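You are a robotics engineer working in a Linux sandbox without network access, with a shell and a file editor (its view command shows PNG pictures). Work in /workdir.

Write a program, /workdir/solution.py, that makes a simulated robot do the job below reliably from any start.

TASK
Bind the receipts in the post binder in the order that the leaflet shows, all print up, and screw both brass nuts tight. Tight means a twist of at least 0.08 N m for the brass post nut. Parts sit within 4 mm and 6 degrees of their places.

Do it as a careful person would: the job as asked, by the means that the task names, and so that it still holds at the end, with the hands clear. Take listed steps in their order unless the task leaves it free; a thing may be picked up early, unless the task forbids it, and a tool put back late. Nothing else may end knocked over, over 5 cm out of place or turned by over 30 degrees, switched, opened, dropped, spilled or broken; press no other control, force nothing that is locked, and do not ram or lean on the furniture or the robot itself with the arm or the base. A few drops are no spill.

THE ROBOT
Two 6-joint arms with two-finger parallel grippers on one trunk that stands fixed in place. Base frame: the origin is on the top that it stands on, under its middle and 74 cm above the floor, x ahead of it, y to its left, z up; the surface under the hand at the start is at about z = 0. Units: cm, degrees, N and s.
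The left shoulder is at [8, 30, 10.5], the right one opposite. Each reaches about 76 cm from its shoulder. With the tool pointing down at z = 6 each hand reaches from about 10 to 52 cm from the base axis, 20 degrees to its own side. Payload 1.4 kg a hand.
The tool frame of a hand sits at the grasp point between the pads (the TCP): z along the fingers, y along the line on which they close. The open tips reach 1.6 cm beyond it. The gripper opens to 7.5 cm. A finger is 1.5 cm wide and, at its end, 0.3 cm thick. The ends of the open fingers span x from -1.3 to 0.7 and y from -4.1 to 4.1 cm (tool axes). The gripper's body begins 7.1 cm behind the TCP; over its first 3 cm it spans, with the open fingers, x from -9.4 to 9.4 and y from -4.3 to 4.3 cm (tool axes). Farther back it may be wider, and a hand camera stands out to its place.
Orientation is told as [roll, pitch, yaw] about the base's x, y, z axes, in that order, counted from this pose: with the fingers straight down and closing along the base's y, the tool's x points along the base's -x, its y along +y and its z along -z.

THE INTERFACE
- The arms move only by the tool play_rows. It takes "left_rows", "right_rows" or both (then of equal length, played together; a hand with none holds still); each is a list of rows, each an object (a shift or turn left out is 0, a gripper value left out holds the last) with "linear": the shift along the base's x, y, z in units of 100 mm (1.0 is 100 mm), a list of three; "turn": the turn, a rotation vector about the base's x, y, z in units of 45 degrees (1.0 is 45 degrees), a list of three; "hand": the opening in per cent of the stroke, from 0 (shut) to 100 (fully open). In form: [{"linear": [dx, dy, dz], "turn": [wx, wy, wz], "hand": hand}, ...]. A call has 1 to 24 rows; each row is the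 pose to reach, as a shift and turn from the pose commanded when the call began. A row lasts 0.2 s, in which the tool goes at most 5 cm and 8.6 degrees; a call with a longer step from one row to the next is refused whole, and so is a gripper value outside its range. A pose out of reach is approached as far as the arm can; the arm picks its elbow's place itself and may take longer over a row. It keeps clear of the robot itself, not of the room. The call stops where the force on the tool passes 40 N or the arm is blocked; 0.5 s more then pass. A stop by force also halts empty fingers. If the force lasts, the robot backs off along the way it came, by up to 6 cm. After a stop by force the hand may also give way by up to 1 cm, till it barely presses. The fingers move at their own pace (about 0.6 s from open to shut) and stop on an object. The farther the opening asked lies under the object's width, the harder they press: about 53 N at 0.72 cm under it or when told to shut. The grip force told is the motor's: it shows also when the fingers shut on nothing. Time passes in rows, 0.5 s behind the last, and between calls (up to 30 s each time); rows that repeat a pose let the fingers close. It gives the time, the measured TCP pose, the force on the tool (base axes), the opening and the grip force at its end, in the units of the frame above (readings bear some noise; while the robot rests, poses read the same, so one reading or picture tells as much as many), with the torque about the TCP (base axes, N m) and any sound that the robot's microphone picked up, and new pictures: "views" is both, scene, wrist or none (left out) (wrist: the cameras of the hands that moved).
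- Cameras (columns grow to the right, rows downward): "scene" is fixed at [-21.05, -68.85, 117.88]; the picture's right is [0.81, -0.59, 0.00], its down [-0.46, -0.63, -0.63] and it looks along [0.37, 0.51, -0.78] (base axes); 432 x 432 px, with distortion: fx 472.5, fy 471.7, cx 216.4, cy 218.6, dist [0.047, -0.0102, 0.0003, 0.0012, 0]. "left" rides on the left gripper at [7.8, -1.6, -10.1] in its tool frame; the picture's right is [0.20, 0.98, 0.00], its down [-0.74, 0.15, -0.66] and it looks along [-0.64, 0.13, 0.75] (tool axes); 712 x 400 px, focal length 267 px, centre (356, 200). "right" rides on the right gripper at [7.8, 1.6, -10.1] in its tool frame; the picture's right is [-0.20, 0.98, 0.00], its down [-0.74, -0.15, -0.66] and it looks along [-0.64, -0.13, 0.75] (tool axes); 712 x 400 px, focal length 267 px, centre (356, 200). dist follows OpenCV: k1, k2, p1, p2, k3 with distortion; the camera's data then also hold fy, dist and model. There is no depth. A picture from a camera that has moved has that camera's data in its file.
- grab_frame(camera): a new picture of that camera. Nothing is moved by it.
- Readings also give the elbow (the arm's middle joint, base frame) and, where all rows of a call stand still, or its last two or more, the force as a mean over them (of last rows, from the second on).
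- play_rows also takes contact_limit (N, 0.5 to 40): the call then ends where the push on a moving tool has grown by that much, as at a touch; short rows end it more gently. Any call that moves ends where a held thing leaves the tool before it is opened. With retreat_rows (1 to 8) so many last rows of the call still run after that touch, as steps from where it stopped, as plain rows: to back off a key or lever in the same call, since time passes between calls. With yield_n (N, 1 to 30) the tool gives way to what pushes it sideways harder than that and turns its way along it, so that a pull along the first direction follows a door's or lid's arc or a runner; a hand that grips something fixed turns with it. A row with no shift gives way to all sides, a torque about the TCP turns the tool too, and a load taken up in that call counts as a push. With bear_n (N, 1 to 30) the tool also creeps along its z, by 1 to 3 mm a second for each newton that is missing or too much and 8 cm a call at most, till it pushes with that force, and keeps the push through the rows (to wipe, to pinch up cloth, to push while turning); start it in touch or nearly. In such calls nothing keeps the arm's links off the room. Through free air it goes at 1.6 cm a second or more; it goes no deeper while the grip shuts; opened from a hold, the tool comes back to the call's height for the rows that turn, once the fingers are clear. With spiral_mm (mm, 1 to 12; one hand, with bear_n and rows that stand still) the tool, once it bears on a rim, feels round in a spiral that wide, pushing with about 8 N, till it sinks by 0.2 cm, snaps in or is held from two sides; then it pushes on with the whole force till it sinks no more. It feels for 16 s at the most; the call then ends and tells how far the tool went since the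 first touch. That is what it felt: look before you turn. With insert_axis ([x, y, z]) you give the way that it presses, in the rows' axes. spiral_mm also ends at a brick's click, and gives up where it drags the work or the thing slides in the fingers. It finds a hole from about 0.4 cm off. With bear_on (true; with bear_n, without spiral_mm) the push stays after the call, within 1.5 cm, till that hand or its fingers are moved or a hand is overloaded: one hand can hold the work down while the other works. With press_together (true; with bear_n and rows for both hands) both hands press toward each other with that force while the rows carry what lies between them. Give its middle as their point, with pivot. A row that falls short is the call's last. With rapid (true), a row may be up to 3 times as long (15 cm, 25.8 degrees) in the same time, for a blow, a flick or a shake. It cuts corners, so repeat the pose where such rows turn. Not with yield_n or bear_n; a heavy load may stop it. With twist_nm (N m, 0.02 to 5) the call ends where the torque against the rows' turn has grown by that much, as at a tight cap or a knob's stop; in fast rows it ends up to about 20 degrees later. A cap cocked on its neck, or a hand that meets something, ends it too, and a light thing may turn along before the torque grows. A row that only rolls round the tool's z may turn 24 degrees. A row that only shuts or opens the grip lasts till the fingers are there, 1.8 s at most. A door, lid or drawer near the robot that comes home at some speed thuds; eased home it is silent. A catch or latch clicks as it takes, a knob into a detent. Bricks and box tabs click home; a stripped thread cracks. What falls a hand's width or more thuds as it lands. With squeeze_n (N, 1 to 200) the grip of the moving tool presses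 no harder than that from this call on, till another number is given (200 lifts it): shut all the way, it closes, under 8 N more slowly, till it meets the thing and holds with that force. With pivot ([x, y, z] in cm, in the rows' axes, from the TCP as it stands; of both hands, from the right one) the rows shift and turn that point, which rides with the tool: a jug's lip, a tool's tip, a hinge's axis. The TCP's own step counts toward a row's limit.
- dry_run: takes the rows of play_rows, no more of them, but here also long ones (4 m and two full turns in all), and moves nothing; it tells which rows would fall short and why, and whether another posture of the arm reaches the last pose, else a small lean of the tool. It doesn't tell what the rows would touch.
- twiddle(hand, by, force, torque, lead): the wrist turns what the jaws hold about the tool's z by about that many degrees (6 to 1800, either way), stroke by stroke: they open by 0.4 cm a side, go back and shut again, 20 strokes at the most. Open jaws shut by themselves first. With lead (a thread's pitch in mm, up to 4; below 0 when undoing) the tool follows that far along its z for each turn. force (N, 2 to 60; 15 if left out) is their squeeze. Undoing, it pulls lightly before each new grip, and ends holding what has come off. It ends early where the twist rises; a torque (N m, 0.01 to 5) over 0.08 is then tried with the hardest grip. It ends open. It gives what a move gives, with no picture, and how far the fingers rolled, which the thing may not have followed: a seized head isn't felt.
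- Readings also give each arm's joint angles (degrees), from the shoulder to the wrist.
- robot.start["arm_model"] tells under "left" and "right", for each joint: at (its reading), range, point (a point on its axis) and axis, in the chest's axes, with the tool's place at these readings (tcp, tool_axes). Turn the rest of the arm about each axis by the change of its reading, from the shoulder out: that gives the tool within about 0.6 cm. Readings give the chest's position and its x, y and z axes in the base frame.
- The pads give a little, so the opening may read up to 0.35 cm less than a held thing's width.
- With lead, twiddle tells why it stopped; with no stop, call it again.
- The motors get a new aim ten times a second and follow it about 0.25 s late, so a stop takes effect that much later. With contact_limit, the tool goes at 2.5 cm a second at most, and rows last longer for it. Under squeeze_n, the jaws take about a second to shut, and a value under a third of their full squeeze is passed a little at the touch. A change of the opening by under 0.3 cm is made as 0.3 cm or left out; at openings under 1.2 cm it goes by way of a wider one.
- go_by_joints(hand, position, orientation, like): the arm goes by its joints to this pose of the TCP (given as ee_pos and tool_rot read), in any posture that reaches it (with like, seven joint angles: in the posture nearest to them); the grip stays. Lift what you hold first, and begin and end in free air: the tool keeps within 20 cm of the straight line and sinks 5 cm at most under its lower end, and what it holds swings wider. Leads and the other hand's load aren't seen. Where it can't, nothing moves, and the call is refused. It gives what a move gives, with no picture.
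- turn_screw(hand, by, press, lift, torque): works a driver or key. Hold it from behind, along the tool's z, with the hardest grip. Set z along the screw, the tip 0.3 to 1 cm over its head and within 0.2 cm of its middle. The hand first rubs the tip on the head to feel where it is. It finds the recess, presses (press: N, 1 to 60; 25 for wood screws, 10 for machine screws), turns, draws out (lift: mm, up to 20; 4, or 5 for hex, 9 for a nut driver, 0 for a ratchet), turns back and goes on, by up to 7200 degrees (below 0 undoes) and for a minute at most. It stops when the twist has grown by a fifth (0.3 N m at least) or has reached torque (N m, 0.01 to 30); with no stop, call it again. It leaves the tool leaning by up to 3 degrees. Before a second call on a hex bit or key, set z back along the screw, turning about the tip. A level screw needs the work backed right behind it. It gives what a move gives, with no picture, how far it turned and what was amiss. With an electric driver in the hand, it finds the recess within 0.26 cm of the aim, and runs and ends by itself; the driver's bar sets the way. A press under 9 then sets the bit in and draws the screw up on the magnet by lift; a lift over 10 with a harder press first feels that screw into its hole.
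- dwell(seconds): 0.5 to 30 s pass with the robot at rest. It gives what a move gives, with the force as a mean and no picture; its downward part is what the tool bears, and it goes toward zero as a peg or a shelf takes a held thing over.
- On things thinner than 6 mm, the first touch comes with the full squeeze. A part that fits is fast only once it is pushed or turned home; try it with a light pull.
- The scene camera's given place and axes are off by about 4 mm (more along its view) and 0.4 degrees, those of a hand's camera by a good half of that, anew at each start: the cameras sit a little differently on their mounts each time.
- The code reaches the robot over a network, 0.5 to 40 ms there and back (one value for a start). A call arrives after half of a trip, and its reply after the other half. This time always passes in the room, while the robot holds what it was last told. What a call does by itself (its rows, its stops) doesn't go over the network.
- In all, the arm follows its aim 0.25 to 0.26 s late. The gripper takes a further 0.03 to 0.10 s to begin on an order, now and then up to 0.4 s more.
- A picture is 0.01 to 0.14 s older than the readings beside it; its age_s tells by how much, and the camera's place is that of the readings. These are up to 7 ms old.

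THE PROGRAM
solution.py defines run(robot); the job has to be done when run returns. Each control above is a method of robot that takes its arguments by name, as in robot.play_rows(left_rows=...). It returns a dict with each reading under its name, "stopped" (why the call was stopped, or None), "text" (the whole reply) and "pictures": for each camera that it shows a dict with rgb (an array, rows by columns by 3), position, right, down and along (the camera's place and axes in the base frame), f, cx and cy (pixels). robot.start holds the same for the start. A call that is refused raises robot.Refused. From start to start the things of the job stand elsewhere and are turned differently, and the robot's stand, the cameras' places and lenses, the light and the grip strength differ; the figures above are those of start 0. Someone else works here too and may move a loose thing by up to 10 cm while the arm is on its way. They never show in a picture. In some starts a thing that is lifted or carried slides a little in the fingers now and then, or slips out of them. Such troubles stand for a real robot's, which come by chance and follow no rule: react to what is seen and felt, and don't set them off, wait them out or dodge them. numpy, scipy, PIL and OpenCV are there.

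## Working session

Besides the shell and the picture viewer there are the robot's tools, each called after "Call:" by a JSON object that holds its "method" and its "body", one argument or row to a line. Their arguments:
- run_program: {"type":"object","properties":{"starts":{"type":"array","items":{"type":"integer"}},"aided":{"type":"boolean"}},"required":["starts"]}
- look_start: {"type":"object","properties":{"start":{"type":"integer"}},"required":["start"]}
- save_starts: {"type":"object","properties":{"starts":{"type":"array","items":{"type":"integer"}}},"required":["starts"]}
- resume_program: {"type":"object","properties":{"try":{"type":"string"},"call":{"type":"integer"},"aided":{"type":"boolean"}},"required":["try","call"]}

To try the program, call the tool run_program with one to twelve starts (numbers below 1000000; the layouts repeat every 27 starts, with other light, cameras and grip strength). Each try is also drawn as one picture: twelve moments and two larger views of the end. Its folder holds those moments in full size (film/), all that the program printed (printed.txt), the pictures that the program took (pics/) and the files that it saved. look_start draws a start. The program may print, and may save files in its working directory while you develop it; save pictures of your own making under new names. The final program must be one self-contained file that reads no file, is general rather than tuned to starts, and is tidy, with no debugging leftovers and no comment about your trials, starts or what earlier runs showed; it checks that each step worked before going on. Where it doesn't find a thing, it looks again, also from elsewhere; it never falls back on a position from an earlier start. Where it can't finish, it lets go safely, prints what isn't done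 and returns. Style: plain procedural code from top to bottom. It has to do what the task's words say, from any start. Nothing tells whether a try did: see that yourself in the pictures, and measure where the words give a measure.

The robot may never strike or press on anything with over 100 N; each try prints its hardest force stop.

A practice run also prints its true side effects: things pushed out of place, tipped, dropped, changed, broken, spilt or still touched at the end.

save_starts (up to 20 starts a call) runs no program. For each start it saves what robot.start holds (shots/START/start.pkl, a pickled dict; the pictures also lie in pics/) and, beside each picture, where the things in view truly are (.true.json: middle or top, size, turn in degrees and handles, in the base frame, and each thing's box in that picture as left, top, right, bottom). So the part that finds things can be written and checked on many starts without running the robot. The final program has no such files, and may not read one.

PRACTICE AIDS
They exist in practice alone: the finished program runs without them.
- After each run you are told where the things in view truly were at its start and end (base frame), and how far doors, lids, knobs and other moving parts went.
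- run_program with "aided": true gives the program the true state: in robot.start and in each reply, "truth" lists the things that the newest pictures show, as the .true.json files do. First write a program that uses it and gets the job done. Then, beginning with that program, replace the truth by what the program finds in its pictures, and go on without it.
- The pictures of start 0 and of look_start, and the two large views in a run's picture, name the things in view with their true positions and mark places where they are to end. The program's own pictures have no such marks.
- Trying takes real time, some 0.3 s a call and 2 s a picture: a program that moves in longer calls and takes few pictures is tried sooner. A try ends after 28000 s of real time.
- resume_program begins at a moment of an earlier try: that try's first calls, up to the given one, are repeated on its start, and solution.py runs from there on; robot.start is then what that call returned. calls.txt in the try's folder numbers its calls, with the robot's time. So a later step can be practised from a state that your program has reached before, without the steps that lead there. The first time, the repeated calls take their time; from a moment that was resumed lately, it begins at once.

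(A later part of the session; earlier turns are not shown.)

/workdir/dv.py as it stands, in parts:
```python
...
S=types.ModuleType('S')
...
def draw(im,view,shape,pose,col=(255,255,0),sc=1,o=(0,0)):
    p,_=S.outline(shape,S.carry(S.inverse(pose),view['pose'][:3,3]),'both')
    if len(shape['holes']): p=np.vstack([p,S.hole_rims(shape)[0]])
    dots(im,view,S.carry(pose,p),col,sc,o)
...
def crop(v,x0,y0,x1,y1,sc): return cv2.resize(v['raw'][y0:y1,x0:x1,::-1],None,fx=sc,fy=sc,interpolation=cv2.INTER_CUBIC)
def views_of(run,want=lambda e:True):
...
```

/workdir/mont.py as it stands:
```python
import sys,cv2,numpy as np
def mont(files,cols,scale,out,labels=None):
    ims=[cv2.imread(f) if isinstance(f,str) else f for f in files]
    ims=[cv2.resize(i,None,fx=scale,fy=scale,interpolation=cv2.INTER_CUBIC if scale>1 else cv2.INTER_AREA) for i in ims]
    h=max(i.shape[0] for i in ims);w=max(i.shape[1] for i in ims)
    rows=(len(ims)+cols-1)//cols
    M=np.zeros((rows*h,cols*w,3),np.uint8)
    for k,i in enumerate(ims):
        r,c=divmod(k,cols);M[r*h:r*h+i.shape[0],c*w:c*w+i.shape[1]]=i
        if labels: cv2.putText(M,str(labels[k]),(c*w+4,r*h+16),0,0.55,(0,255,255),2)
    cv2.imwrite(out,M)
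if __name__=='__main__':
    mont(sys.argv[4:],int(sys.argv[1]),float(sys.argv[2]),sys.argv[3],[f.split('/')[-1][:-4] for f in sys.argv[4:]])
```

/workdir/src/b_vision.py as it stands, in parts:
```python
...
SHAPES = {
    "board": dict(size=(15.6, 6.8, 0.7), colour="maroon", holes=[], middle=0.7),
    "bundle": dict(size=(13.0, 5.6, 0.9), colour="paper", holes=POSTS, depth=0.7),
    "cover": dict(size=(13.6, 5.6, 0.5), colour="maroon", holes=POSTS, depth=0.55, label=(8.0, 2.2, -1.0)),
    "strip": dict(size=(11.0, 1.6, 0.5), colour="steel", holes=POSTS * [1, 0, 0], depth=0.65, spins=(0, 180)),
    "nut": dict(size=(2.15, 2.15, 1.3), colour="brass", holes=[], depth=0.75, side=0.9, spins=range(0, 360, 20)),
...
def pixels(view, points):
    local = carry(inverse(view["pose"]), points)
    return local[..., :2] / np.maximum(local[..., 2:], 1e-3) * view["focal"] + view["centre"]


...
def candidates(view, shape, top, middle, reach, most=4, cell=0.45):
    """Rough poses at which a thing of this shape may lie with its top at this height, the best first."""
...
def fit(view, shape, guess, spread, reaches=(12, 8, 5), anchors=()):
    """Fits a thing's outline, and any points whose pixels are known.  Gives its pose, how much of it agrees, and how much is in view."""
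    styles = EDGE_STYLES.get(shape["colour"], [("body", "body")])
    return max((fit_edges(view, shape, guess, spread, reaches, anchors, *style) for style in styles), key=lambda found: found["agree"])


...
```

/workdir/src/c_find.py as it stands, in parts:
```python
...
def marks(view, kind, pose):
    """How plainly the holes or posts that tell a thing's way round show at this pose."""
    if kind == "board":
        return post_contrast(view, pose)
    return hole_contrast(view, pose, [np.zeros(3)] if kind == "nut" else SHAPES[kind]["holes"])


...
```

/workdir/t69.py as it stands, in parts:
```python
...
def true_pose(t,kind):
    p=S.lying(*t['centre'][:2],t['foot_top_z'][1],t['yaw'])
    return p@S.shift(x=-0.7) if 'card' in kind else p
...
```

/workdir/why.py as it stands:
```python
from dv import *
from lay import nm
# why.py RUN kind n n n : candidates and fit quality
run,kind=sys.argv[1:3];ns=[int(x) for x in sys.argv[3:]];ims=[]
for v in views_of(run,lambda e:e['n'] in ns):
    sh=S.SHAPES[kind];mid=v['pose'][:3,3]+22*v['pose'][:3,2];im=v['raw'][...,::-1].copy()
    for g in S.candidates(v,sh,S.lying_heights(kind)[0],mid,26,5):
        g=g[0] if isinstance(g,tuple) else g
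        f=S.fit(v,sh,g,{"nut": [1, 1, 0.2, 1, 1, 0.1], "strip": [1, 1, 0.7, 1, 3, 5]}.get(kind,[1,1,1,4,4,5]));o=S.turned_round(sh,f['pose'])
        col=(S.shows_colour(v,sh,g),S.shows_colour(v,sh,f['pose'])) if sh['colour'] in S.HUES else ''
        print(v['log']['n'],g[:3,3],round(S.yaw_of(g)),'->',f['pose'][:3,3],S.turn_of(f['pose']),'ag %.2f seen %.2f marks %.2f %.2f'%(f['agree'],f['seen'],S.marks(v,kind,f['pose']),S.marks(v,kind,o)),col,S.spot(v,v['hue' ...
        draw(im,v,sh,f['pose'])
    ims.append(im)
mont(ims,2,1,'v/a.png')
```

```bash
cd /workdir && for a in "033_start222 strip 365 367 372 374" "033_start241 strip 429 432 435" "033_start230 strip 417 419 424" "033_start229 strip 486 489 491" "033_start218 strip 359 361 366"; do echo "== $a"; python why.py $a 2>&1 | cut -c1-170 | head -24; done; cat t69.py
```

```text
== 033_start222 strip 365 367 372 374
365 [41.92 12.95  1.8 ] 110 -> [41.7  13.31  1.99] [  1.03  -0.55 107.07] ag 0.64 seen 1.00 marks 1.34 1.34  [ 0.24 -0.2 ]
365 [42.37 11.15  1.8 ] 110 -> [42.31 11.4   1.46] [ -2.58   1.65 107.15] ag 0.50 seen 1.00 marks 0.05 0.05  [ 0.26 -0.23]
365 [41.02 15.2   1.8 ] 110 -> [41.12 15.08  2.28] [ -2.67   1.72 106.55] ag 0.43 seen 0.97 marks 0.10 0.10  [ 0.23 -0.19]
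365 [62.62  4.85  1.8 ] 150 -> [62.8   4.73  1.83] [  2.04  -0.42 147.61] ag 0.17 seen 0.81 marks 0.01 0.01  [ 0.28 -0.63]
365 [40.57 17.    1.8 ] 110 -> [40.62 17.04  1.46] [  1.77  -1.3  106.09] ag 0.51 seen 0.69 marks 0.05 0.05  [ 0.23 -0.16]
367 [41.86 13.49  1.8 ] 110 -> [41.91 13.58  1.66] [ -2.46   2.18 106.65] ag 0.66 seen 1.00 marks 1.28 1.28  [ 0.18 -0.15]
367 [42.31 11.69  1.8 ] 110 -> [42.84 11.96  0.7 ] [  0.14   0.03 107.82] ag 0.61 seen 1.00 marks 0.01 0.01  [ 0.17 -0.15]
367 [40.96 15.74  1.8 ] 110 -> [41.91 14.88  0.69] [ -0.65   0.53 107.2 ] ag 0.62 seen 1.00 marks 0.04 0.04  [ 0.19 -0.17]
367 [63.01 -5.86  1.8 ] 150 -> [63.75 -6.04  2.49] [ -2.9    0.82 153.26] ag 0.68 seen 0.64 marks 0.02 0.02  None
367 [43.21  9.89  1.8 ] 110 -> [43.66  9.56  0.61] [ -0.15   0.22 108.01] ag 0.49 seen 1.00 marks 0.12 0.12  [ 0.18 -0.17]
372 [41.89 13.25  1.8 ] 110 -> [41.87 13.69  1.64] [ -2.41   2.14 106.39] ag 0.65 seen 1.00 marks 1.32 1.32  [ 0.18 -0.16]
372 [42.34 11.45  1.8 ] 110 -> [42.8  12.08  0.66] [  0.14  -0.01 107.42] ag 0.63 seen 1.00 marks 0.02 0.02  [ 0.18 -0.15]
372 [41.44 15.05  1.8 ] 110 -> [42.17 14.42  0.44] [  0.15  -0.08 107.28] ag 0.65 seen 1.00 marks 0.03 0.03  [ 0.18 -0.17]
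372 [62.59 -5.65  1.8 ] 150 -> [63.55 -5.89  2.5 ] [ -1.75   0.53 153.  ] ag 0.62 seen 0.72 marks 0.01 0.01  None
372 [40.54 16.85  1.8 ] 110 -> [41.46 16.48  0.6 ] [  0.46  -0.13 107.42] ag 0.50 seen 1.00 marks 0.13 0.13  [ 0.2  -0.19]
374 [33.62 14.04  1.8 ] 90 -> [33.37 13.64  2.01] [ 6.91 -6.95 92.62] ag 0.58 seen 1.00 marks 0.14 0.14  [ 0.29 -0.07]
374 [41.27 14.04  1.8 ] 110 -> [41.89 14.1   1.6 ] [ -3.34   2.89 104.75] ag 0.58 seen 1.00 marks 0.12 0.12  [ 0.13 -0.16]
374 [33.62 15.84  1.8 ] 90 -> [31.66 10.61  5.17] [ 3.28 -3.12 89.43] ag 0.32 seen 0.50 marks 0.26 0.26  [ 0.44 -0.01]
374 [30.02 10.89  1.8 ] 90 -> [30.3  11.01  2.1 ] [ 0.2  -0.26 90.06] ag 0.54 seen 0.59 marks 0.74 0.74  [ 0.11 -0.07]
374 [34.07 12.24  1.8 ] 90 -> [33.37 12.62  1.93] [ 1.37 -1.51 89.36] ag 0.55 seen 1.00 marks 0.07 0.07  [ 0.28 -0.07]
== 033_start241 strip 429 432 435
429 [33.12 11.96  1.8 ] 90 -> [33.29 11.96  1.25] [ 1.88 -2.32 90.67] ag 0.62 seen 0.93 marks 0.07 0.07  None
429 [33.12 13.76  1.8 ] 90 -> [32.49 11.24  2.81] [-1.51  1.76 88.35] ag 0.55 seen 0.94 marks 0.12 0.12  None
429 [33.12 10.16  1.8 ] 90 -> [30.07 11.71  7.7 ] [-0.5   0.33 89.41] ag 0.44 seen 0.94 marks 0.08 0.08  None
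429 [29.52 11.51  1.8 ] 90 -> [29.09 12.49  3.88] [ 1.31 -1.72 90.32] ag 0.64 seen 1.00 marks 0.07 0.07  [0.06 0.03]
429 [29.52  8.36  1.8 ] 90 -> [29.71  8.37  1.6 ] [-0.45  0.47 97.96] ag 0.39 seen 1.00 marks 0.40 0.40  [0.35 0.04]
432 [47.76  8.56  1.8 ] 90 -> [48.66  9.32  0.99] [ 2.12 -1.68 89.95] ag 0.75 seen 1.00 marks 0.58 0.58  [ 0.24 -0.22]
432 [47.76 10.36  1.8 ] 90 -> [48.76  9.43  0.84] [ 2.5  -2.12 90.44] ag 0.75 seen 1.00 marks 0.61 0.61  [ 0.24 -0.21]
432 [47.76  6.76  1.8 ] 90 -> [48.52  9.18  1.16] [ 1.76 -1.24 89.85] ag 0.74 seen 1.00 marks 0.60 0.60  [ 0.24 -0.21]
432 [47.76 12.16  1.8 ] 90 -> [48.94 11.23  0.73] [-0.73  1.13 87.03] ag 0.57 seen 1.00 marks 0.03 0.03  [ 0.23 -0.2 ]
432 [31.11 20.71  1.8 ] 90 -> [31.46 21.54  1.43] [-1.12  1.44 90.29] ag 0.57 seen 1.00 marks 0.01 0.01  [0.42 0.06]
435 [54.91 33.25  1.8 ] 20 -> [55.11 33.09  1.94] [-0.08  0.45 12.96] ag 0.42 seen 0.48 marks 0.04 0.04  None
435 [52.21 31.45  1.8 ] 40 -> [52.09 31.49  1.36] [ 0.27 -1.01 32.48] ag 0.29 seen 0.70 marks 0.06 0.06  None
435 [53.56 32.35  1.8 ] 40 -> [53.53 32.66  1.68] [-0.36  0.9  16.31] ag 0.34 seen 0.59 marks 0.06 0.06  None
435 [56.71 34.6   1.8 ] 30 -> [57.84 33.93  1.94] [-0.32  1.33 17.29] ag 0.38 seen 0.27 marks 0.00 0.00  None
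435 [72.01 52.15  1.8 ] 90 -> [73.27 51.21  1.43] [ 1.77 -0.22 89.96] ag 0.59 seen 1.00 marks 0.07 0.07  [ 0.11 -0.14]
== 033_start230 strip 417 419 424
417 [ 43.44 -17.46   1.8 ] 80 -> [ 43.31 -17.78   2.32] [ 2.38 -2.76 78.94] ag 0.75 seen 1.00 marks 1.19 1.19  [ 0.22 -0.21]
417 [ 42.99 -19.71   1.8 ] 80 -> [ 43.01 -19.33   2.17] [ 1.39 -1.58 78.9 ] ag 0.66 seen 0.92 marks 0.22 0.22  [ 0.24 -0.27]
417 [ 42.54 -21.51   1.8 ] 80 -> [ 42.57 -21.55   2.1 ] [ 0.17 -0.15 78.8 ] ag 0.71 seen 0.64 marks 0.04 0.04  [ 0.23 -0.23]
417 [50.19  6.39  1.8 ] 170 -> [50.24  6.72  2.13] [ -0.86   0.08 170.79] ag 0.86 seen 0.30 marks 0.00 0.00  None
417 [ 43.89 -15.66   1.8 ] 80 -> [ 43.66 -15.99   2.59] [ 4.09 -4.75 78.93] ag 0.66 seen 1.00 marks 0.19 0.19  [ 0.2  -0.18]
419 [ 43.42 -17.98   1.8 ] 80 -> [ 43.5  -17.98   1.75] [ 1.78 -1.46 79.28] ag 0.54 seen 1.00 marks 1.94 1.94  [ 0.22 -0.19]
419 [ 43.87 -16.18   1.8 ] 80 -> [ 44.44 -16.44   0.57] [ 2.65 -2.55 80.19] ag 0.70 seen 1.00 marks 0.02 0.02  [ 0.21 -0.18]
419 [ 42.97 -19.78   1.8 ] 80 -> [ 44.11 -19.19   0.07] [ 0.52 -0.29 78.67] ag 0.62 seen 1.00 marks 0.02 0.02  [ 0.19 -0.17]
419 [ 57.82 -42.73   1.8 ] 140 -> [ 58.46 -43.12   2.17] [  1.6   -0.6  145.06] ag 0.49 seen 1.00 marks 0.09 0.09  [ 0.57 -0.03]
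419 [ 55.57 -36.88   1.8 ] 90 -> [ 54.81 -35.24   2.88] [-1.66  0.83 87.33] ag 0.67 seen 1.00 marks 0.03 0.03  [ 0.35 -0.05]
424 [ 43.44 -18.07   1.8 ] 80 -> [ 43.52 -18.08   1.73] [ 1.89 -1.57 79.49] ag 0.58 seen 1.00 marks 2.00 2.00  [ 0.22 -0.19]
424 [ 43.89 -16.27   1.8 ] 80 -> [ 44.51 -16.52   0.48] [ 2.22 -2.1  79.74] ag 0.69 seen 1.00 marks 0.05 0.05  [ 0.21 -0.18]
424 [ 42.99 -19.87   1.8 ] 80 -> [ 43.84 -19.5    0.59] [ 1.54 -1.18 79.17] ag 0.63 seen 1.00 marks 0.13 0.13  [ 0.19 -0.17]
424 [ 56.04 -37.42   1.8 ] 90 -> [ 54.74 -35.75   3.04] [-2.97  2.31 85.37] ag 0.64 seen 1.00 marks 0.04 0.04  [ 0.36 -0.04]
424 [ 57.84 -42.82   1.8 ] 140 -> [ 58.52 -43.22   2.26] [  0.52  -0.23 144.94] ag 0.49 seen 1.00 marks 0.08 0.08  [ 0.57 -0.03]
== 033_start229 strip 486 489 491
486 [46.03  2.24  1.8 ] 80 -> [46.2   2.21  1.48] [-0.38  0.52 76.97] ag 0.80 seen 1.00 marks 1.27 1.27  [ 0.25 -0.27]
486 [46.48  4.04  1.8 ] 80 -> [46.54  3.76  1.55] [ 1.04 -1.2  77.29] ag 0.56 seen 1.00 marks 0.10 0.10  [ 0.24 -0.24]
486 [45.58 -0.01  1.8 ] 80 -> [45.8   0.4   1.44] [-0.16  0.21 77.13] ag 0.61 seen 1.00 marks 0.04 0.04  [ 0.26 -0.28]
486 [54.58  0.44  1.8 ] 90 -> [55.64  0.18  0.47] [-0.2   0.81 87.98] ag 0.51 seen 0.94 marks 0.03 0.03  [ 0.04 -0.04]
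486 [46.93  5.84  1.8 ] 80 -> [47.    5.83  1.62] [ 0.37 -0.45 77.09] ag 0.39 seen 0.97 marks 0.02 0.02  [ 0.23 -0.24]
489 [46.12  2.18  1.8 ] 80 -> [46.17  2.38  1.93] [ 0.47 -0.28 77.01] ag 0.78 seen 1.00 marks 1.32 1.32  [ 0.24 -0.25]
489 [54.67 -5.92  1.8 ] 90 -> [56.21 -7.13 -0.58] [-1.19  2.06 87.74] ag 0.72 seen 0.92 marks 0.03 0.03  [ 0.37 -0.01]
489 [54.67 -4.12  1.8 ] 90 -> [56.26 -5.35 -0.62] [-2.03  3.   87.1 ] ag 0.70 seen 1.00 marks 0.03 0.03  [ 0.37 -0.  ]
489 [46.57  4.43  1.8 ] 80 -> [46.59  4.29  2.07] [-0.41  0.4  76.93] ag 0.60 seen 0.91 marks 0.06 0.06  [ 0.23 -0.23]
489 [54.67 -7.72  1.8 ] 90 -> [56.1  -8.83 -0.44] [ 0.07  0.69 88.64] ag 0.79 seen 0.69 marks 0.03 0.03  [ 0.36 -0.03]
491 [ 66.04 -20.     1.8 ] 150 -> [ 66.82 -20.33   2.76] [ -2.18   0.66 145.9 ] ag 0.62 seen 0.85 marks 0.03 0.03  None
491 [ 64.69 -19.1    1.8 ] 150 -> [ 66.13 -19.75   3.03] [ -1.55   0.48 145.82] ag 0.62 seen 0.86 marks 0.02 0.02  None
491 [ 63.34 -18.2    1.8 ] 150 -> [ 65.43 -19.18   3.27] [  0.07   0.05 145.55] ag 0.59 seen 0.92 marks 0.02 0.02  None
491 [ 61.99 -17.3    1.8 ] 150 -> [ 63.32 -18.07   2.4 ] [ -3.9    1.12 146.79] ag 0.63 seen 1.00 marks 0.03 0.03  [-0.49 -0.53]
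491 [ 60.64 -16.4    1.8 ] 150 -> [ 62.56 -17.41   2.72] [ -3.66   1.02 146.44] ag 0.58 seen 1.00 marks 0.06 0.06  [-0.41 -0.5 ]
== 033_start218 strip 359 361 366
359 [ 46.01 -11.46   1.8 ] 70 -> [ 46.05 -11.1    1.78] [ 0.48 -0.65 70.27] ag 0.72 seen 0.69 marks 0.00 0.00  [ 0.2  -0.18]
359 [33.41 -8.31  1.8 ] 90 -> [32.77 -7.96  0.84] [-0.44  0.03 86.88] ag 0.71 seen 0.59 marks 0.05 0.05  [0.29 0.  ]
359 [ 53.66 -14.16   1.8 ] 90 -> [ 53.94 -14.11   1.66] [ 0.77 -0.71 86.9 ] ag 0.41 seen 0.69 marks 0.12 0.12  [ 0.28 -0.1 ]
359 [54.11 -7.41  1.8 ] 90 -> [54.39 -6.6   2.13] [ 1.75 -1.68 87.7 ] ag 0.50 seen 0.63 marks 0.01 0.01  None
359 [ 53.66 -16.41   1.8 ] 90 -> [ 55.36 -16.42  -0.46] [ 1.95 -1.36 87.73] ag 0.53 seen 1.00 marks 0.04 0.04  [ 0.09 -0.14]
361 [ 45.68 -13.34   1.8 ] 70 -> [ 45.87 -13.19   1.8 ] [ 1.39 -1.6  70.73] ag 0.65 seen 1.00 marks 2.07 2.07  [ 0.22 -0.22]
361 [ 45.23 -15.14   1.8 ] 70 -> [ 46.02 -14.53   0.39] [ 1.67 -2.09 71.  ] ag 0.62 seen 1.00 marks 0.04 0.04  [ 0.22 -0.23]
361 [ 46.58 -11.54   1.8 ] 70 -> [ 47.03 -11.65   0.47] [ 1.92 -2.51 71.07] ag 0.59 seen 1.00 marks 0.03 0.03  [ 0.2  -0.19]
361 [ 44.33 -17.39   1.8 ] 70 -> [ 44.99 -17.69   0.09] [-0.51  0.86 69.77] ag 0.50 seen 0.71 marks 0.01 0.01  [ 0.24 -0.25]
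361 [ 53.78 -17.84   1.8 ] 90 -> [ 54.54 -17.97   1.49] [ 1.96 -1.28 86.99] ag 0.57 seen 0.95 marks 0.03 0.03  [ 0.07 -0.07]
366 [ 45.91 -12.96   1.8 ] 70 -> [ 45.83 -13.11   1.75] [ 1.48 -1.69 70.92] ag 0.65 seen 1.00 marks 2.25 2.25  [ 0.22 -0.23]
366 [ 45.01 -15.21   1.8 ] 70 -> [ 45.96 -14.44   0.42] [ 1.65 -2.05 71.06] ag 0.62 seen 1.00 marks 0.03 0.03  [ 0.22 -0.23]
366 [ 46.36 -11.16   1.8 ] 70 -> [ 47.1  -11.64   0.09] [ 0.32 -0.31 70.26] ag 0.60 seen 1.00 marks 0.03 0.03  [ 0.2 -0.2]
366 [ 54.01 -17.01   1.8 ] 90 -> [ 54.6  -17.19   1.39] [ 1.77 -1.2  86.97] ag 0.60 seen 0.91 marks 0.04 0.04  [ 0.06 -0.06]
366 [ 55.81 -34.56   1.8 ] 140 -> [ 56.3  -34.84   2.04] [ -0.4    0.09 143.58] ag 0.39 seen 1.00 marks 0.08 0.08  [0.22 0.22]
from dv import *
# crops around the true place of a thing: name run:n,n ...
name=sys.argv[1];tn={'board':'binder back board','cover':'binder front cover','strip':'steel clamp strip'}.get(name,name.replace(' card',' tab card').replace(' bundle',' banded receipt bundle'))
def true_pose(t,kind):
    p=S.lying(*t['centre'][:2],t['foot_top_z'][1],t['yaw'])
    return p@S.shift(x=-0.7) if 'card' in kind else p
if __name__=='__main__':
  ims=[]
  for arg in sys.argv[2:]:
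    run,ns=arg.split(':');ns=[int(x) for x in ns.split(',')]
    for v in views_of(run if '_' in run else '033_start'+run,lambda e:e['n'] in ns):
        t=v['log']['truth'][tn];u=S.pixels(v,np.array(t['centre'],float));x0=int(np.clip(u[0]-130,0,452));y0=int(np.clip(u[1]-100,0,200))
        im=crop(v,x0,y0,x0+260,y0+200,1.3);cv2.putText(im,'%s %d %s'%(run[-3:],v['log']['n'],v['log']['tag']),(2,12),0,.5,(255,0,0));ims.append(im)
  mont(ims,4,1,'v/a.png')
```

```bash
cd /workdir && cat src/d_plan.py
```

```text
# ---------------------------------------------------------------- ways through the room

BOARD_TOP = SHAPES["board"]["size"][2]
CRUISE = 13.5
FINGERS = np.array([(x, y, z) for x in (-1, 0.6) for y in (-3.9, -2, 0, 2, 3.9) for z in (FINGER_END, -2.5)])
PALM = np.array([(x, y, -7.1) for x in (-9.4, -6, -3, 0, 3) for y in (-4.3, 0, 4.3)]
                + [(x, y, z) for x, z in ((9.4, -8.7), (10.8, -10.4), (6.2, -11.5), (-9.4, -10.5)) for y in (-3.8, 0, 3.8)])
BODY = np.vstack([FINGERS, PALM])
WRIST_MOTOR = np.array([-12.9, 0, -14.1])
PILLARS = [(6, 30, 7.4, 17), (6, -30, 7.4, 17), (0, 0, 6.0, 200)]  # the robot's own shoulders and trunk: x, y, radius, height


def shoulder_of(hand):
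    return np.array([6.0, 30 * SIDE[hand]])


def other_than(hand):
    return "left" if hand == "right" else "right"


def bearing_of(hand, point):
    """The direction of a point from a shoulder, and its distance."""
    x, y = point[:2] - shoulder_of(hand)
    return np.degrees(np.arctan2(y, x)), np.hypot(x, y)


def nearest_hand(point):
    return min(SIDE, key=lambda hand: abs(bearing_of(hand, point)[1] - 24))


def stack_height():
    """The height of what is on the posts, above the board."""
    return sum(shape_of(name)["size"][2] for name in bound if name not in NUTS)


def footprint(name):
    length, width, height = shape_of(name)["size"]
    ends = (-length / 2, length / 2 + 1.4 * ("card" in name))
    return np.array([(x, y, -height) for x in np.linspace(*ends, 7) for y in (-width / 2, 0, width / 2)])


def gap_to(points, pose, name):
    """How far, seen from above, a set of points, or each of many, is from a thing."""
    shape = shape_of(name)
    local = carry(inverse(pose), points)[..., :2] - [shape["middle"], 0]
    return (np.abs(local) - np.array(shape["size"][:2]) / 2).max(axis=-1).min(axis=-1)


def leaflet_gap(points):
    """How far to the side of the leaflets those of a set of points are that reach behind their faces."""
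    x, y, z = np.moveaxis(points, -1, 0)
    aside = y - room["middle"] if "middle" in room else 0 * y
    gaps = np.min([np.abs(aside) - LEAFLET_HALF, aside - RIGHT_END + 6, LEFT_END + 8 - aside], axis=0)
    return np.where(x > LEAFLET_FOOT - 0.5 + z / 2, gaps, np.inf).min(axis=-1)


def is_clear(points, floor=-1.0, margin=0.3, at_binder=False):
    """Whether a set of points, or each of many, keeps off the table, the robot's trunk, the leaflets and the binder."""
    x, y, z = np.moveaxis(points, -1, 0)
    hit = z < floor
    for middle_x, middle_y, radius, height in PILLARS:
        hit |= (np.hypot(x - middle_x, y - middle_y) < radius) & (z < height)
    if "board" in things and not at_binder:
        along, across, up = np.moveaxis(carry(inverse(things["board"]), points), -1, 0)
        hit |= (np.abs(along - 0.7) < 7.3 + margin) & (np.abs(across) < 2.8 + margin) & (up < stack_height() + 1)
        hit |= (np.hypot(np.abs(along) - 4, across - 1.7) < max(1.7 + margin, 3.0)) & (up < POST_TOP + 0.3)
    return ~hit.any(axis=-1) & (leaflet_gap(points) > margin - 1)


def shoulder_gap(hand, tools):
    """For a tool pose, or for each of many, how much room the gripper's body and its camera have beside the arm's own foot."""
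    way = carry_each(tools, [(-4.4, 0, -5.2), (10.2, 0, -9.1)]) - [5.8, 30 * SIDE[hand], 0]
    return (np.linalg.norm(np.maximum(np.abs(way) - [0, 2.1, 8.6], 0), axis=-1) - [13.9, 6.9]).min(axis=-1)


def leaned(hand, pose):
    """The pose, with the fingers tilted away from the shoulder as far as it takes to reach it; or None."""
    outward = bearing_of(hand, pose[:3, 3])[0]
    for lean in range(0, 42, 2):
        tilted = turn(z=outward) @ turn(y=-lean) @ turn(z=-outward) @ pose
        tilted[:3, 3] = pose[:3, 3]
        if leeway(joints_for(hand, tilted)) > 1.5:
            return tilted
    return None


def raised(hand, q, height, furthest):
    """Joint readings for the tool at this height above where it is at q, drawn in as far as need be."""
    pose = forward(hand, q + arms[hand]["offset"])
    outward = pose[:2, 3] - shoulder_of(hand)
    radius = np.linalg.norm(outward)
    for inward in np.arange(max(radius - furthest, 0), 45, 2.0):
        higher = leaned(hand, shift(*-outward / radius * inward, max(height - pose[2, 3], 0)) @ pose)
        if higher is not None and np.linalg.norm(turn_of(higher @ inverse(pose))) < 5 + inward:
            return joints_for(hand, higher)
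    return q


def travel(hand, pose, opening=None):
    """Takes the tool to a pose in free air, by the lowest way that keeps it and what it holds clear of things."""
    arm = arms[hand]
    first, last = arm["q"], reach(hand, pose)
    points = BODY if arm["holds"] is None else np.vstack([BODY, carry(arm["grasped"], footprint(arm["holds"]))])
    up, down = (raised(hand, q, CRUISE, 99) for q in (first, last))
    out, back = (raised(hand, q, CRUISE + 1, 30) for q in (first, last))
    ways = []
    for stops in ([], [down], [up], [up, down], [up, out, back, down]):
        corners = [first, *stops, last]
        path = [q for a, b in zip(corners, corners[1:]) if np.abs(a - b).max() > 0.01 for q in joint_line(hand, a, b)]
        ways.append((sum(not is_clear(carry(forward(hand, q + arm["offset"]), points), floor=2.8, margin=2.5) for q in path[1:-2]), path))
    if not follow(hand, min(ways, key=lambda way: way[0])[1], opening):
        raise Trouble("a move was stopped")


def facing(hand, bearing, radius, height, lean=0):
    """The pose with the tool at this bearing and distance from the shoulder."""
    return shift(*shoulder_of(hand), height) @ turn(z=bearing) @ shift(x=radius) @ turn(y=-lean) @ DOWN


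def make_way_for(hand):
    """Moves the other arm aside."""
    other = other_than(hand)
    beside = SIDE[other] * room.get("middle", 0) + 25
    aside = leaned(other, facing(other, SIDE[other] * np.clip(np.degrees(np.arctan2(beside, 19)), 0, 70), 19, 13))
    if np.linalg.norm((tool_pose(other) - aside)[:3, 3]) > 5:
        travel(other, aside)


def look_at(hand, point, height=1.0):
    """Takes a picture from where a point at this height shows best: just short of the shut fingers, or else beside them."""
    bearing, choices = bearing_of(hand, point)[0], []
    for swing, radius in [(0, radius) for radius in range(16, 56, 2)] + [(-30, 16), (30, 16)]:
        pose = leaned(hand, facing(hand, bearing + swing, radius, 12.5 + height / 5, -10 * (radius < 18)))
        if pose is not None and ((swing, radius) == (0, 16) or is_clear(carry(shift(x=2) @ pose, BODY), margin=2.5)):
            _, down, along = carry(inverse(pose @ arms[hand]["mount"]), [*point[:2], height])
            miss = abs(np.degrees(np.arctan2(down, along)) + 19)
            choices.append((9 + miss / 5 if swing else miss, pose))
    make_way_for(hand)
    travel(hand, min(choices, key=lambda choice: choice[0])[1], opening=0)
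    return look(hand)


def likely_place(name):
    """Where to look first: where a thing was lost, else on its side of the binder."""
    aside = 0 if name in ("board", "strip") else -24 if kind_of(name) in ("bundle", "nut") else 28
    return room["lost at"].get(name, np.array([36, room.get("middle", 0) + aside]))


def survey(wanted, most=30):
    """Looks over the table, at the most promising places first, until it is known where these things are."""
    visited = []
    for _ in range(most):
        sought = [name for name in missing() if name in wanted]
        if not sought:
            return
        kinds = [kind_of(name) for name in sought]
        hints = [pose[:2, 3] for kind, pose in room["hints"] if kind in kinds
                 and all(gap_to(pose[None, :3, 3], place, name) > 0.5 for name, place in things.items())]
        grid = [np.array([x, room.get("middle", 0) + y]) for x in (15, 30, 45, 58) for y in range(-45, 46, 15)]
        places = [(place, 0) for place in grid] + [(place, 25) for place in hints]
        places += [(room["lost at"][name], 40) for name in sought if name in room["lost at"]]
        if "orange bundle" in sought and "yellow bundle" in things:
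            places.append((things["yellow bundle"][:2, 3], 15))
        choices = []
        for place, promise in places:
            gaps = np.linalg.norm(np.reshape(visited, (-1, 2)) - place, axis=1)
            if in_work_area(place) and not (gaps < 5).any():
                far = min(np.linalg.norm(place - likely_place(name)) for name in sought)
                choices.append((0.7 * far + np.maximum(24 - gaps, 0).sum() - promise, place))
        if not choices:
            return
        visited.append(min(choices, key=lambda choice: choice[0])[1])
        room["hints"] = [hint for hint in room["hints"] if np.linalg.norm(hint[1][:2, 3] - visited[-1]) > 5]
        take_stock(look_at(nearest_hand(visited[-1]), visited[-1]))


def seek(name):
    survey([name])
    if name not in things:
        room["vain searches"].append(name)
        raise Trouble("the " + name + " is not to be found")


# ---------------------------------------------------------------- choosing a grip

LEANS = (0, 8, 16, 24, 32, 38, 42, -10, -20)
RELAY = 16  # what laying a thing down on its way costs, in the units of strain


def opening_for(name):
    return min(shape_of(name)["size"][1] + 2.4, 7.5)


def grip_on(name, spin, lean, along=0.0):
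    """The tool's pose in a thing's frame.  It leans about the line on which the fingers close."""
    depth = shape_of(name)["depth"] - (0 if name in NUTS else 0.75 * abs(np.sin(np.radians(lean))))
    return shift(along, 0, -depth) @ turn(z=spin) @ turn(y=-lean) @ DOWN @ shift(-FINGER_MIDDLE, 0, -FINGER_END)


def spins_for(name):
    """The ways round in which the hand can take a thing, as far as they differ."""
    return (0, 180) if len(shape_of(name)["spins"]) == 1 else (0,)


def alike(name, poses):
    """For a pose, or for each of many, the poses in which a thing looks the same."""
    return poses[..., None, :, :] @ np.array([turn(z=spin) for spin in shape_of(name)["spins"]])


def strain(hand, name, poses, grip, lifts=(0, 3), at_binder=False, least=3.0):
    """How awkward a thing is to hold with this grip at each of these poses and so far above them; infinite if it can't be."""
    tools = poses @ grip
    room_left = np.min([leeway(joints_for(hand, shift(z=lift) @ tools)) for lift in lifts], axis=0)
    beside = shoulder_gap(hand, tools)
    swing, roll = joints_for(hand, tools)[..., 0], joints_for(hand, tools)[..., 5]
    towards_trunk = np.maximum(swing - 70, 0) * (np.linalg.norm(tools[..., :2, 3] - shoulder_of(hand), axis=-1) > 25)
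    cost = 60 / np.clip(room_left, 1, 20) + np.abs(roll) / 50 + 12 * np.maximum(3.5 - beside, 0) + towards_trunk
    reach_out = opening_for(name) / 2 + 0.3
    body = carry_each(tools, np.vstack([PALM, FINGERS * [1, reach_out / 3.9, 1]]))
    possible = (room_left > least) & (beside > 0) & (towards_trunk < 9) & is_clear(body, at_binder=at_binder)
    cost += 6 * np.maximum(3.5 - leaflet_gap(body), 0)
    if not at_binder:
        tips = carry_each(tools, [(x, y, FINGER_END) for x in (-1, 0.6) for y in (-reach_out, reach_out)])
        gap = np.min([gap_to(tips, things[other], other) for other in things if other != name], axis=0)
        cost += 60 * np.clip(0.6 - gap, 0, 1) + 8 * np.maximum(3.5 - body[..., :len(PALM), 2].min(axis=-1), 0)
    return np.where(possible, cost, np.inf)


def easiest(hand, name, pose, grip, **options):
    """The least strain of a grip among the poses that are like this one, and that pose."""
    poses = alike(name, pose)
    costs = strain(hand, name, poses, grip, **options)
    return costs.min(), poses[costs.argmin()]


def setbacks(name, hand, grip):
    """What it costs that a grip has failed before."""
    return 12 * sum(failed[:2] == (name, hand) and np.allclose(failed[2], grip) for failed in room["failed"])


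def seat_of(name):
    """A thing's pose in the binder's frame when it has gone down the posts; a nut's when it starts on its stud."""
    if name in NUTS:
        return shift(*POSTS[NUTS.index(name)]) @ shift(z=POST_TOP - BOARD_TOP + 0.85)
    return shift(0, 1.7 * (name == "strip"), stack_height() + shape_of(name)["size"][2])


def rise_to_tips(name):
    """How far above its seat a thing is when it touches the tips of the studs."""
    return POST_TOP - BOARD_TOP + shape_of(name)["size"][2] - seat_of(name)[2, 3]


def grips_for_binder(name):
    """The grips with which a hand can put a thing on the posts: cost, hand, grip and the thing's pose on the binder."""
    choices = []
    for hand in SIDE:
        binder = arms[hand].get("binder", things["board"])
        for spin in spins_for(name):
            for lean in LEANS:
                grip = grip_on(name, spin, lean)
                cost, pose = easiest(hand, name, binder @ seat_of(name), grip, lifts=(0.3, rise_to_tips(name) + 1.6), at_binder=True, least=4)
                if cost < np.inf:
                    choices.append((cost + abs(lean) / 2 + lean ** 2 / 40 + setbacks(name, hand, grip), hand, grip, inverse(binder) @ pose))
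    return sorted(choices, key=lambda choice: choice[0])


def grips_for_moving(name):
    """The grips with which a hand can lift a thing from where it lies: cost, hand and grip.  A far one may be taken askew."""
    length, width, _ = shape_of(name)["size"]
    alongs = (0,) if name in NUTS else np.array([0, -0.2, 0.2, -0.37, 0.37]) * length
    for skews in (0,), (-12, 12) if width > 5 else ():
        choices = []
        for hand, spin in itertools.product(SIDE, spins_for(name)):
            grips = [(abs(lean) / 3 + 2 * abs(along) + abs(skew) / 2, grip_on(name, spin + skew, lean, along))
                     for lean, along, skew in itertools.product(LEANS, alongs, skews)]
            grips = [(cost + easiest(hand, name, things[name], grip)[0] + setbacks(name, hand, grip), hand, grip) for cost, grip in grips]
            choices += [choice for choice in sorted(grips, key=lambda choice: choice[0])[:4] if choice[0] < np.inf]
        if choices:
            break
    return choices


def free_spots(name, near):
    """Poses on the bare table where a thing could be laid down, and for each the cost of its narrowness and its distance from a point."""
    others = [(pose, other) for other, pose in things.items() if other != name] + [(pose, "cover") for pose in room["rests"].values()]
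    others += [(shift(*point), NUTS[0]) for point in room["clutter"]]
    yaws = range(0, 360 // len(shape_of(name)["spins"]), 20)
    spots = np.array([shift(x, room["middle"] + y, shape_of(name)["size"][2]) for x in range(12, 51, 2) for y in range(-48, 21, 2)])
    spots = (spots[:, None] @ np.array([turn(z=yaw) for yaw in yaws])).reshape(-1, 4, 4)
    points = carry_each(spots, footprint(name))
    gap = np.min([gap_to(points, *other) for other in others], axis=0)
    free = is_clear(points) & (gap > 1.4) & (points[..., 0].min(axis=-1) > 9) & (points[..., 0].max(axis=-1) < LEAFLET_FOOT - 2)
    return spots[free], 4 * np.maximum(4.5 - gap[free], 0) + 0.1 * np.linalg.norm(spots[free, :2, 3] - near, axis=1)


def clutter_at(view, name, spot):
    """The points on and round a spot for a thing at which the picture shows something else than the table or that thing."""
    length, width, height = shape_of(name)["size"]
    ahead = length / 2 + 1.4 * ("card" in name)
    points = carry(spot, [(x, y, 0.8 - height) for x in np.arange(-length / 2 - 0.6, ahead + 0.7, 0.4)
                          for y in np.arange(-width / 2 - 0.8, width / 2 + 0.9, 0.4)])
    at = pixels(view, points)[None]
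    taken = np.max([sample(likeness(view, colour), at)[0] for colour in [*HUES, "brass"]], axis=0) > 0.75
    return points[taken & (sample(view["clear"], at)[0] > 0.99) & (gap_to(points[:, None], things[name], name) > 2.5)]


def plan_relay(name, binder_grips):
    """The cost, hand, grip and spot with which to move a thing on its way to the binder.  The cost is infinite if there is none."""
    spots, narrowness = free_spots(name, things[name][:2, 3])

    def holding(hand, grip, least):
        return strain(hand, name, alike(name, spots), grip, least=least)

    onward = narrowness + np.min([cost + holding(hand, grip, 6).min(axis=1) for cost, hand, grip, _ in binder_grips[:5]], axis=0)
    plain = [holding(hand, grip_on(name, spin, lean), 6).min(axis=1) for hand in SIDE for spin in spins_for(name) for lean in (0, 16)]
    again = np.min([costs + (costs + onward).min(initial=np.inf) for costs in plain], axis=0)
    onward = np.minimum(onward, narrowness + again + RELAY)
    best = (np.inf, None, None, None)
    for cost, hand, grip in grips_for_moving(name) if len(spots) else []:
        costs = cost + holding(hand, grip, 4) + onward[:, None] + RELAY
        best = min(best, (costs.min(), hand, grip, alike(name, spots).reshape(-1, 4, 4)[costs.argmin()]), key=lambda plan: plan[0])
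    return best


def plan_binding(name, binder_grips):
    """The cost, hand, grip and seat with which to put a thing straight on the posts."""
    plans = [(cost + easiest(hand, name, things[name], grip)[0], hand, grip, seat) for cost, hand, grip, seat in binder_grips]
    return min(plans, key=lambda plan: plan[0])
```

```bash
cd /workdir && cat > t70.py <<'EOF'
from dv import *
from t69 import true_pose
ims=[]
for arg in sys.argv[1:]:
    run,ns=arg.split(':');ns=[int(x) for x in ns.split(',')]
    for v in views_of('033_start'+run,lambda e:e['n'] in ns):
        t=v['log']['truth']['steel clamp strip'];tp=true_pose(t,'strip');sh=S.SHAPES['strip']
        gs=S.candidates(v,sh,1.8,tp[:3,3],5,3)
        fs=[S.fit(v,sh,g,[1,1,.7,1,3,5]) for g in gs]
        f=max(fs,key=lambda f:S.marks(v,'strip',f['pose']))
        u=S.pixels(v,f['pose'][:3,3]);x0=int(np.clip(u[0]-90,0,532));y0=int(np.clip(u[1]-45,0,310))
        im=crop(v,x0,y0,x0+180,y0+90,4);im2=im.copy();draw(im2,v,sh,f['pose'],sc=4,o=(x0,y0))
        cv2.putText(im,'%s %d ag %.2f'%(run[-3:],v['log']['n'],f['agree']),(2,12),0,.5,(255,0,0));ims+=[im,im2]
mont(ims,2,1,'v/a.png')
EOF
python t70.py 222:367 230:419 218:361 241:432
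```

```text
(no output)
```

View /workdir/v/a.png

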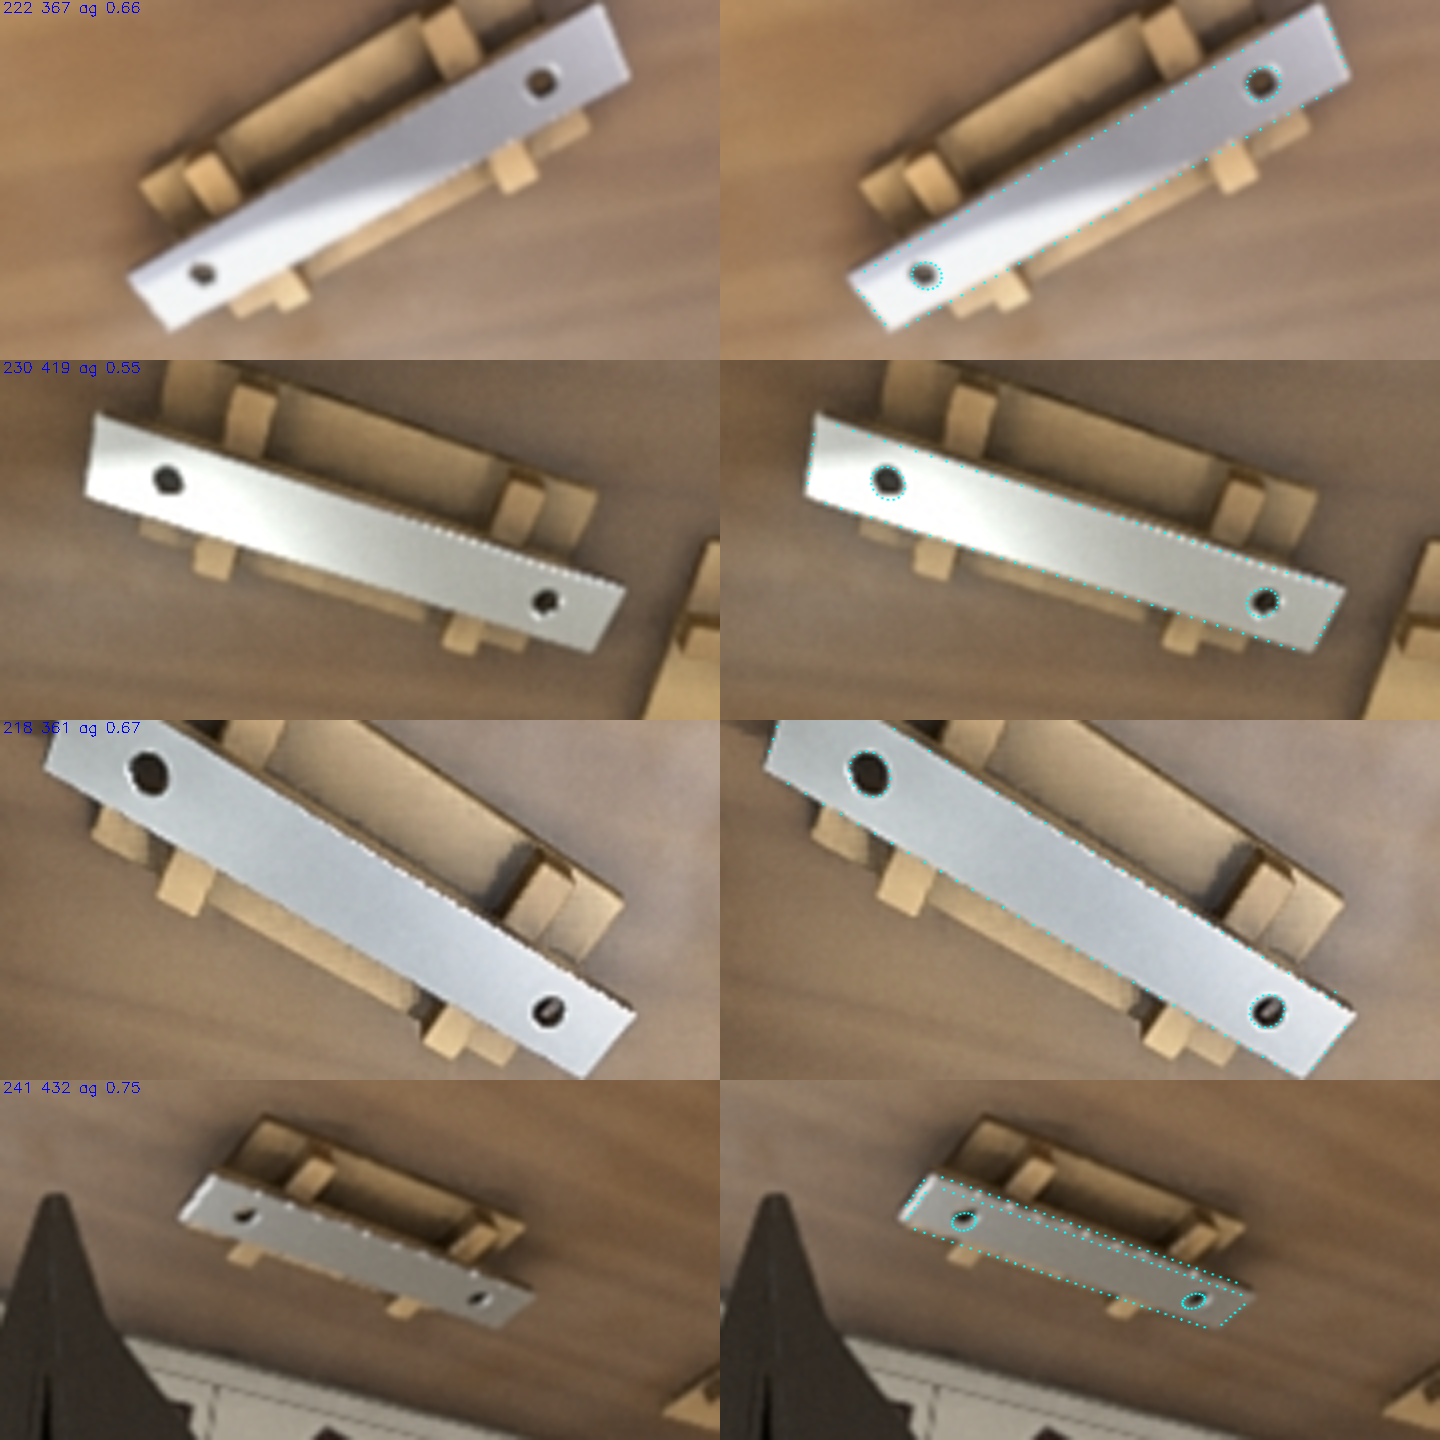

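```bash
cd /workdir && cat t62.py | head -40; sed -n 1,80p dev.py | cut -c1-200
```

```text
import glob,re,collections
stat=collections.defaultdict(list)
for f in sorted(glob.glob('runs/0[23][19]_start*/notes.txt')):
    if not ('029' in f or '031' in f): continue
    cur=None;seq=[]
    for l in open(f):
        m=re.match(r'\[(\d+) \d+s\] (.*)',l)
        if not m: continue
        t=m.group(2)
        if t.startswith('== plan'):
            if cur and seq: stat[cur].append((f[5:8]+f[14:16],''.join(seq)))
            cur=t.split()[2] if t.split()[2] in('cover','strip') else t.split()[3]; seq=[]
        elif t.startswith('dip'):
            s=float(t.split('sunk')[1].split()[0]); seq.append('D' if s>0.5 else 'x')
        elif t.startswith('press'):
            seq.append('p' if ' 1.2 ' in t else 'P')
        elif t.startswith('TROUBLE'): seq.append('!')
    if cur and seq: stat[cur].append((f[5:8]+f[14:16],''.join(seq)))
for k,v in stat.items():
    print(k,len(v),collections.Counter(s for _,s in v).most_common())


# ---- DEV
import pickle, time, traceback, json
FIRST = {}
np.set_printoptions(precision=2, suppress=True, linewidth=200)
TRUTH = {}
LOG = []
T0 = time.time()
LIMIT = 5400
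class Enough(Exception): pass
class Spy:
    def __init__(s, r):
        s.r = r; s.Refused = r.Refused; s.start = r.start; s.n = 0; s.note(r.start); s.last = r.start
    def note(s, reply):
        for t in reply.get('truth') or []:
            if 'nut' not in t['name']: TRUTH[t['name']] = t
        for t in reply.get('truth') or []:
            key = (t['name'], len([k for k in FIRST if k[0] == t['name'] and np.linalg.norm(np.subtract(FIRST[k]['centre'], t['centre'])) > 1]) if 'nut' in t['name'] else 0)
            if key not in FIRST and not room.get('moved'): FIRST[key] = t; json.dump(list(FIRST.values()), open('layout.json', 'w'))
        if reply.get('truth'):
            TRUTH['nuts'] = [t for t in reply['truth'] if 'nut' in t['name']]
    def __getattr__(s, name):
        def call(**k):
            if time.time() - T0 > LIMIT: raise Enough()
            reply = getattr(s.r, name)(**k); s.n += 1; s.note(reply)
            if name not in ('grab_frame', 'dry_run'): s.last = reply
            extra = [l for l in reply['text'].split('\n') if not l.startswith(('left_', 'right_', 'chest', 'time_s', 'stops so far')) and 'joints allow' not in l]
            if name not in ('grab_frame', 'dry_run') and (extra or reply['stopped']) and 'torque grew' not in reply['text']: say('   !!', name, reply['stopped'], extra)
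            return reply
        return call
OUT = open('notes.txt', 'w')
def say(*a):
    R = room.get('robot'); print('[%d %.0fs]' % (R.n, R.last['time_s']) if R else '', *a, file=OUT, flush=True)
_look = look
def look(hand):
    import sys
    v = _look(hand); a = arms[hand]
    LOG.append(dict(n=room['robot'].n, hand=hand, q=v['q'], offset=a['offset'].copy(), doubt=a['doubt'].copy(), width=a['width'], tag=sys._getframe(1).f_code.co_name, truth=dict(TRUTH),
                    things=dict(things), bound=list(bound), holds=a['holds'], grasped=a.get('grasped'), binder=a.get('binder'), mount=a['mount']))
    if len(LOG) % 10 == 0: pickle.dump(LOG, open('log.pkl', 'wb'))
    return v
def tname(name):
    return {'board': 'binder back board', 'cover': 'binder front cover', 'strip': 'steel clamp strip'}.get(name, name.replace(' card', ' tab card').replace(' bundle', ' banded receipt bundle'))
def show(name):
    if 'nut' in name: return ' '.join(f"N{t['centre']} y{t['yaw']} t{t['tilt']} z{t['foot_top_z']}" for t in TRUTH.get('nuts', []))
    t = TRUTH.get(tname(name)); return f"T{t['centre'][:2]} y{t['yaw']} t{t['tilt']} z{t['foot_top_z']}" if t else ''
def pp(p): return f"{p[:3,3]} {turn_of(p @ DOWN if p[2,2] < 0 else p)}"
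def force(hand):
    r = room['robot'].last; return f"F {r[hand+'_ft_force']} T {r[hand+'_torque']} w {r[hand+'_gripper_width']} g {r[hand+'_grasp_force']}"
def note(tag, name, *a):
    if tag in ('top', 'held'):
        e = inverse(a[1]) @ a[0]['pose']; say(tag, name, 'ag %.2f seen %.2f' % (a[0]['agree'], a[0]['seen']), 'd', pp(e), show(name), show('board') if tag == 'top' and name != 'board' else '')
    elif tag in ('plan', 'relay'):
        g = a[1]; say('==', tag, name, a[0], 'flip' if g[0, 0] > 0 else 'straight', 'lean %.0f' % np.degrees(np.arcsin(g[0, 2] * -np.sign(g[0, 0]))), 'along %.0f' % g[0, 3], pp(a[2]), 'from', pp(thing
    elif tag == 'dip':
        say(tag, a[0], 'exp', a[1], 'gap %.2f sunk %.2f' % a[2:4], force(a[4]) if name in NUTS + ['strip'] else '')
    elif tag == 'checkpoint': checkpoint()
    elif tag == 'stroke':
        h = a[0]; q = arms[h]['q']; say(tag, a[1], 'turns %.2f' % room['turns'][name], 'z %.2f' % a[2][2], 'at', np.abs(np.array(a[3]) - q).sum(axis=1).argmin() + 1, 'of', len(a[3]), force(h), show('b
    elif tag == 'close':
        say(tag, name, None if a[0] is None else pp(inverse(a[1]) @ a[0]), show(name))
    elif tag == 'gripped':
        say(tag, (tool_pose(a[1]) - a[0])[:3, 3], force(a[1]))
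    elif tag == 'pressed down': say(tag, (tool_pose(a[0]) - a[1])[:3, 3], force(a[0]))
    elif tag == 'lowered':
        h = [h for h in arms if arms[h]['holds']][0]; say(tag, (tool_pose(h) - a[0])[:3, 3], force(h))
    else: say(tag, name, *[pp(x) if getattr(x, 'shape', 0) == (4, 4) else np.round(x, 2) if not isinstance(x, str) else x for x in a])
def checkpoint():
    pickle.dump((arms, things, bound, tight, {k: v for k, v in room.items() if k != 'robot'}), open('state_%d.pkl' % room['robot'].n, 'wb'))
def restore(robot, run, n):
    start_arms(Spy(robot)); room['robot'].n = n
    a, t, b, ti, r = pickle.load(open(f'/workdir/runs/{run}/state_{n}.pkl', 'rb')); arms.update(a); things.update(t); bound[:] = b; tight[:] = ti; room.update({'vain searches': [], 'turns': dict.fromk
```

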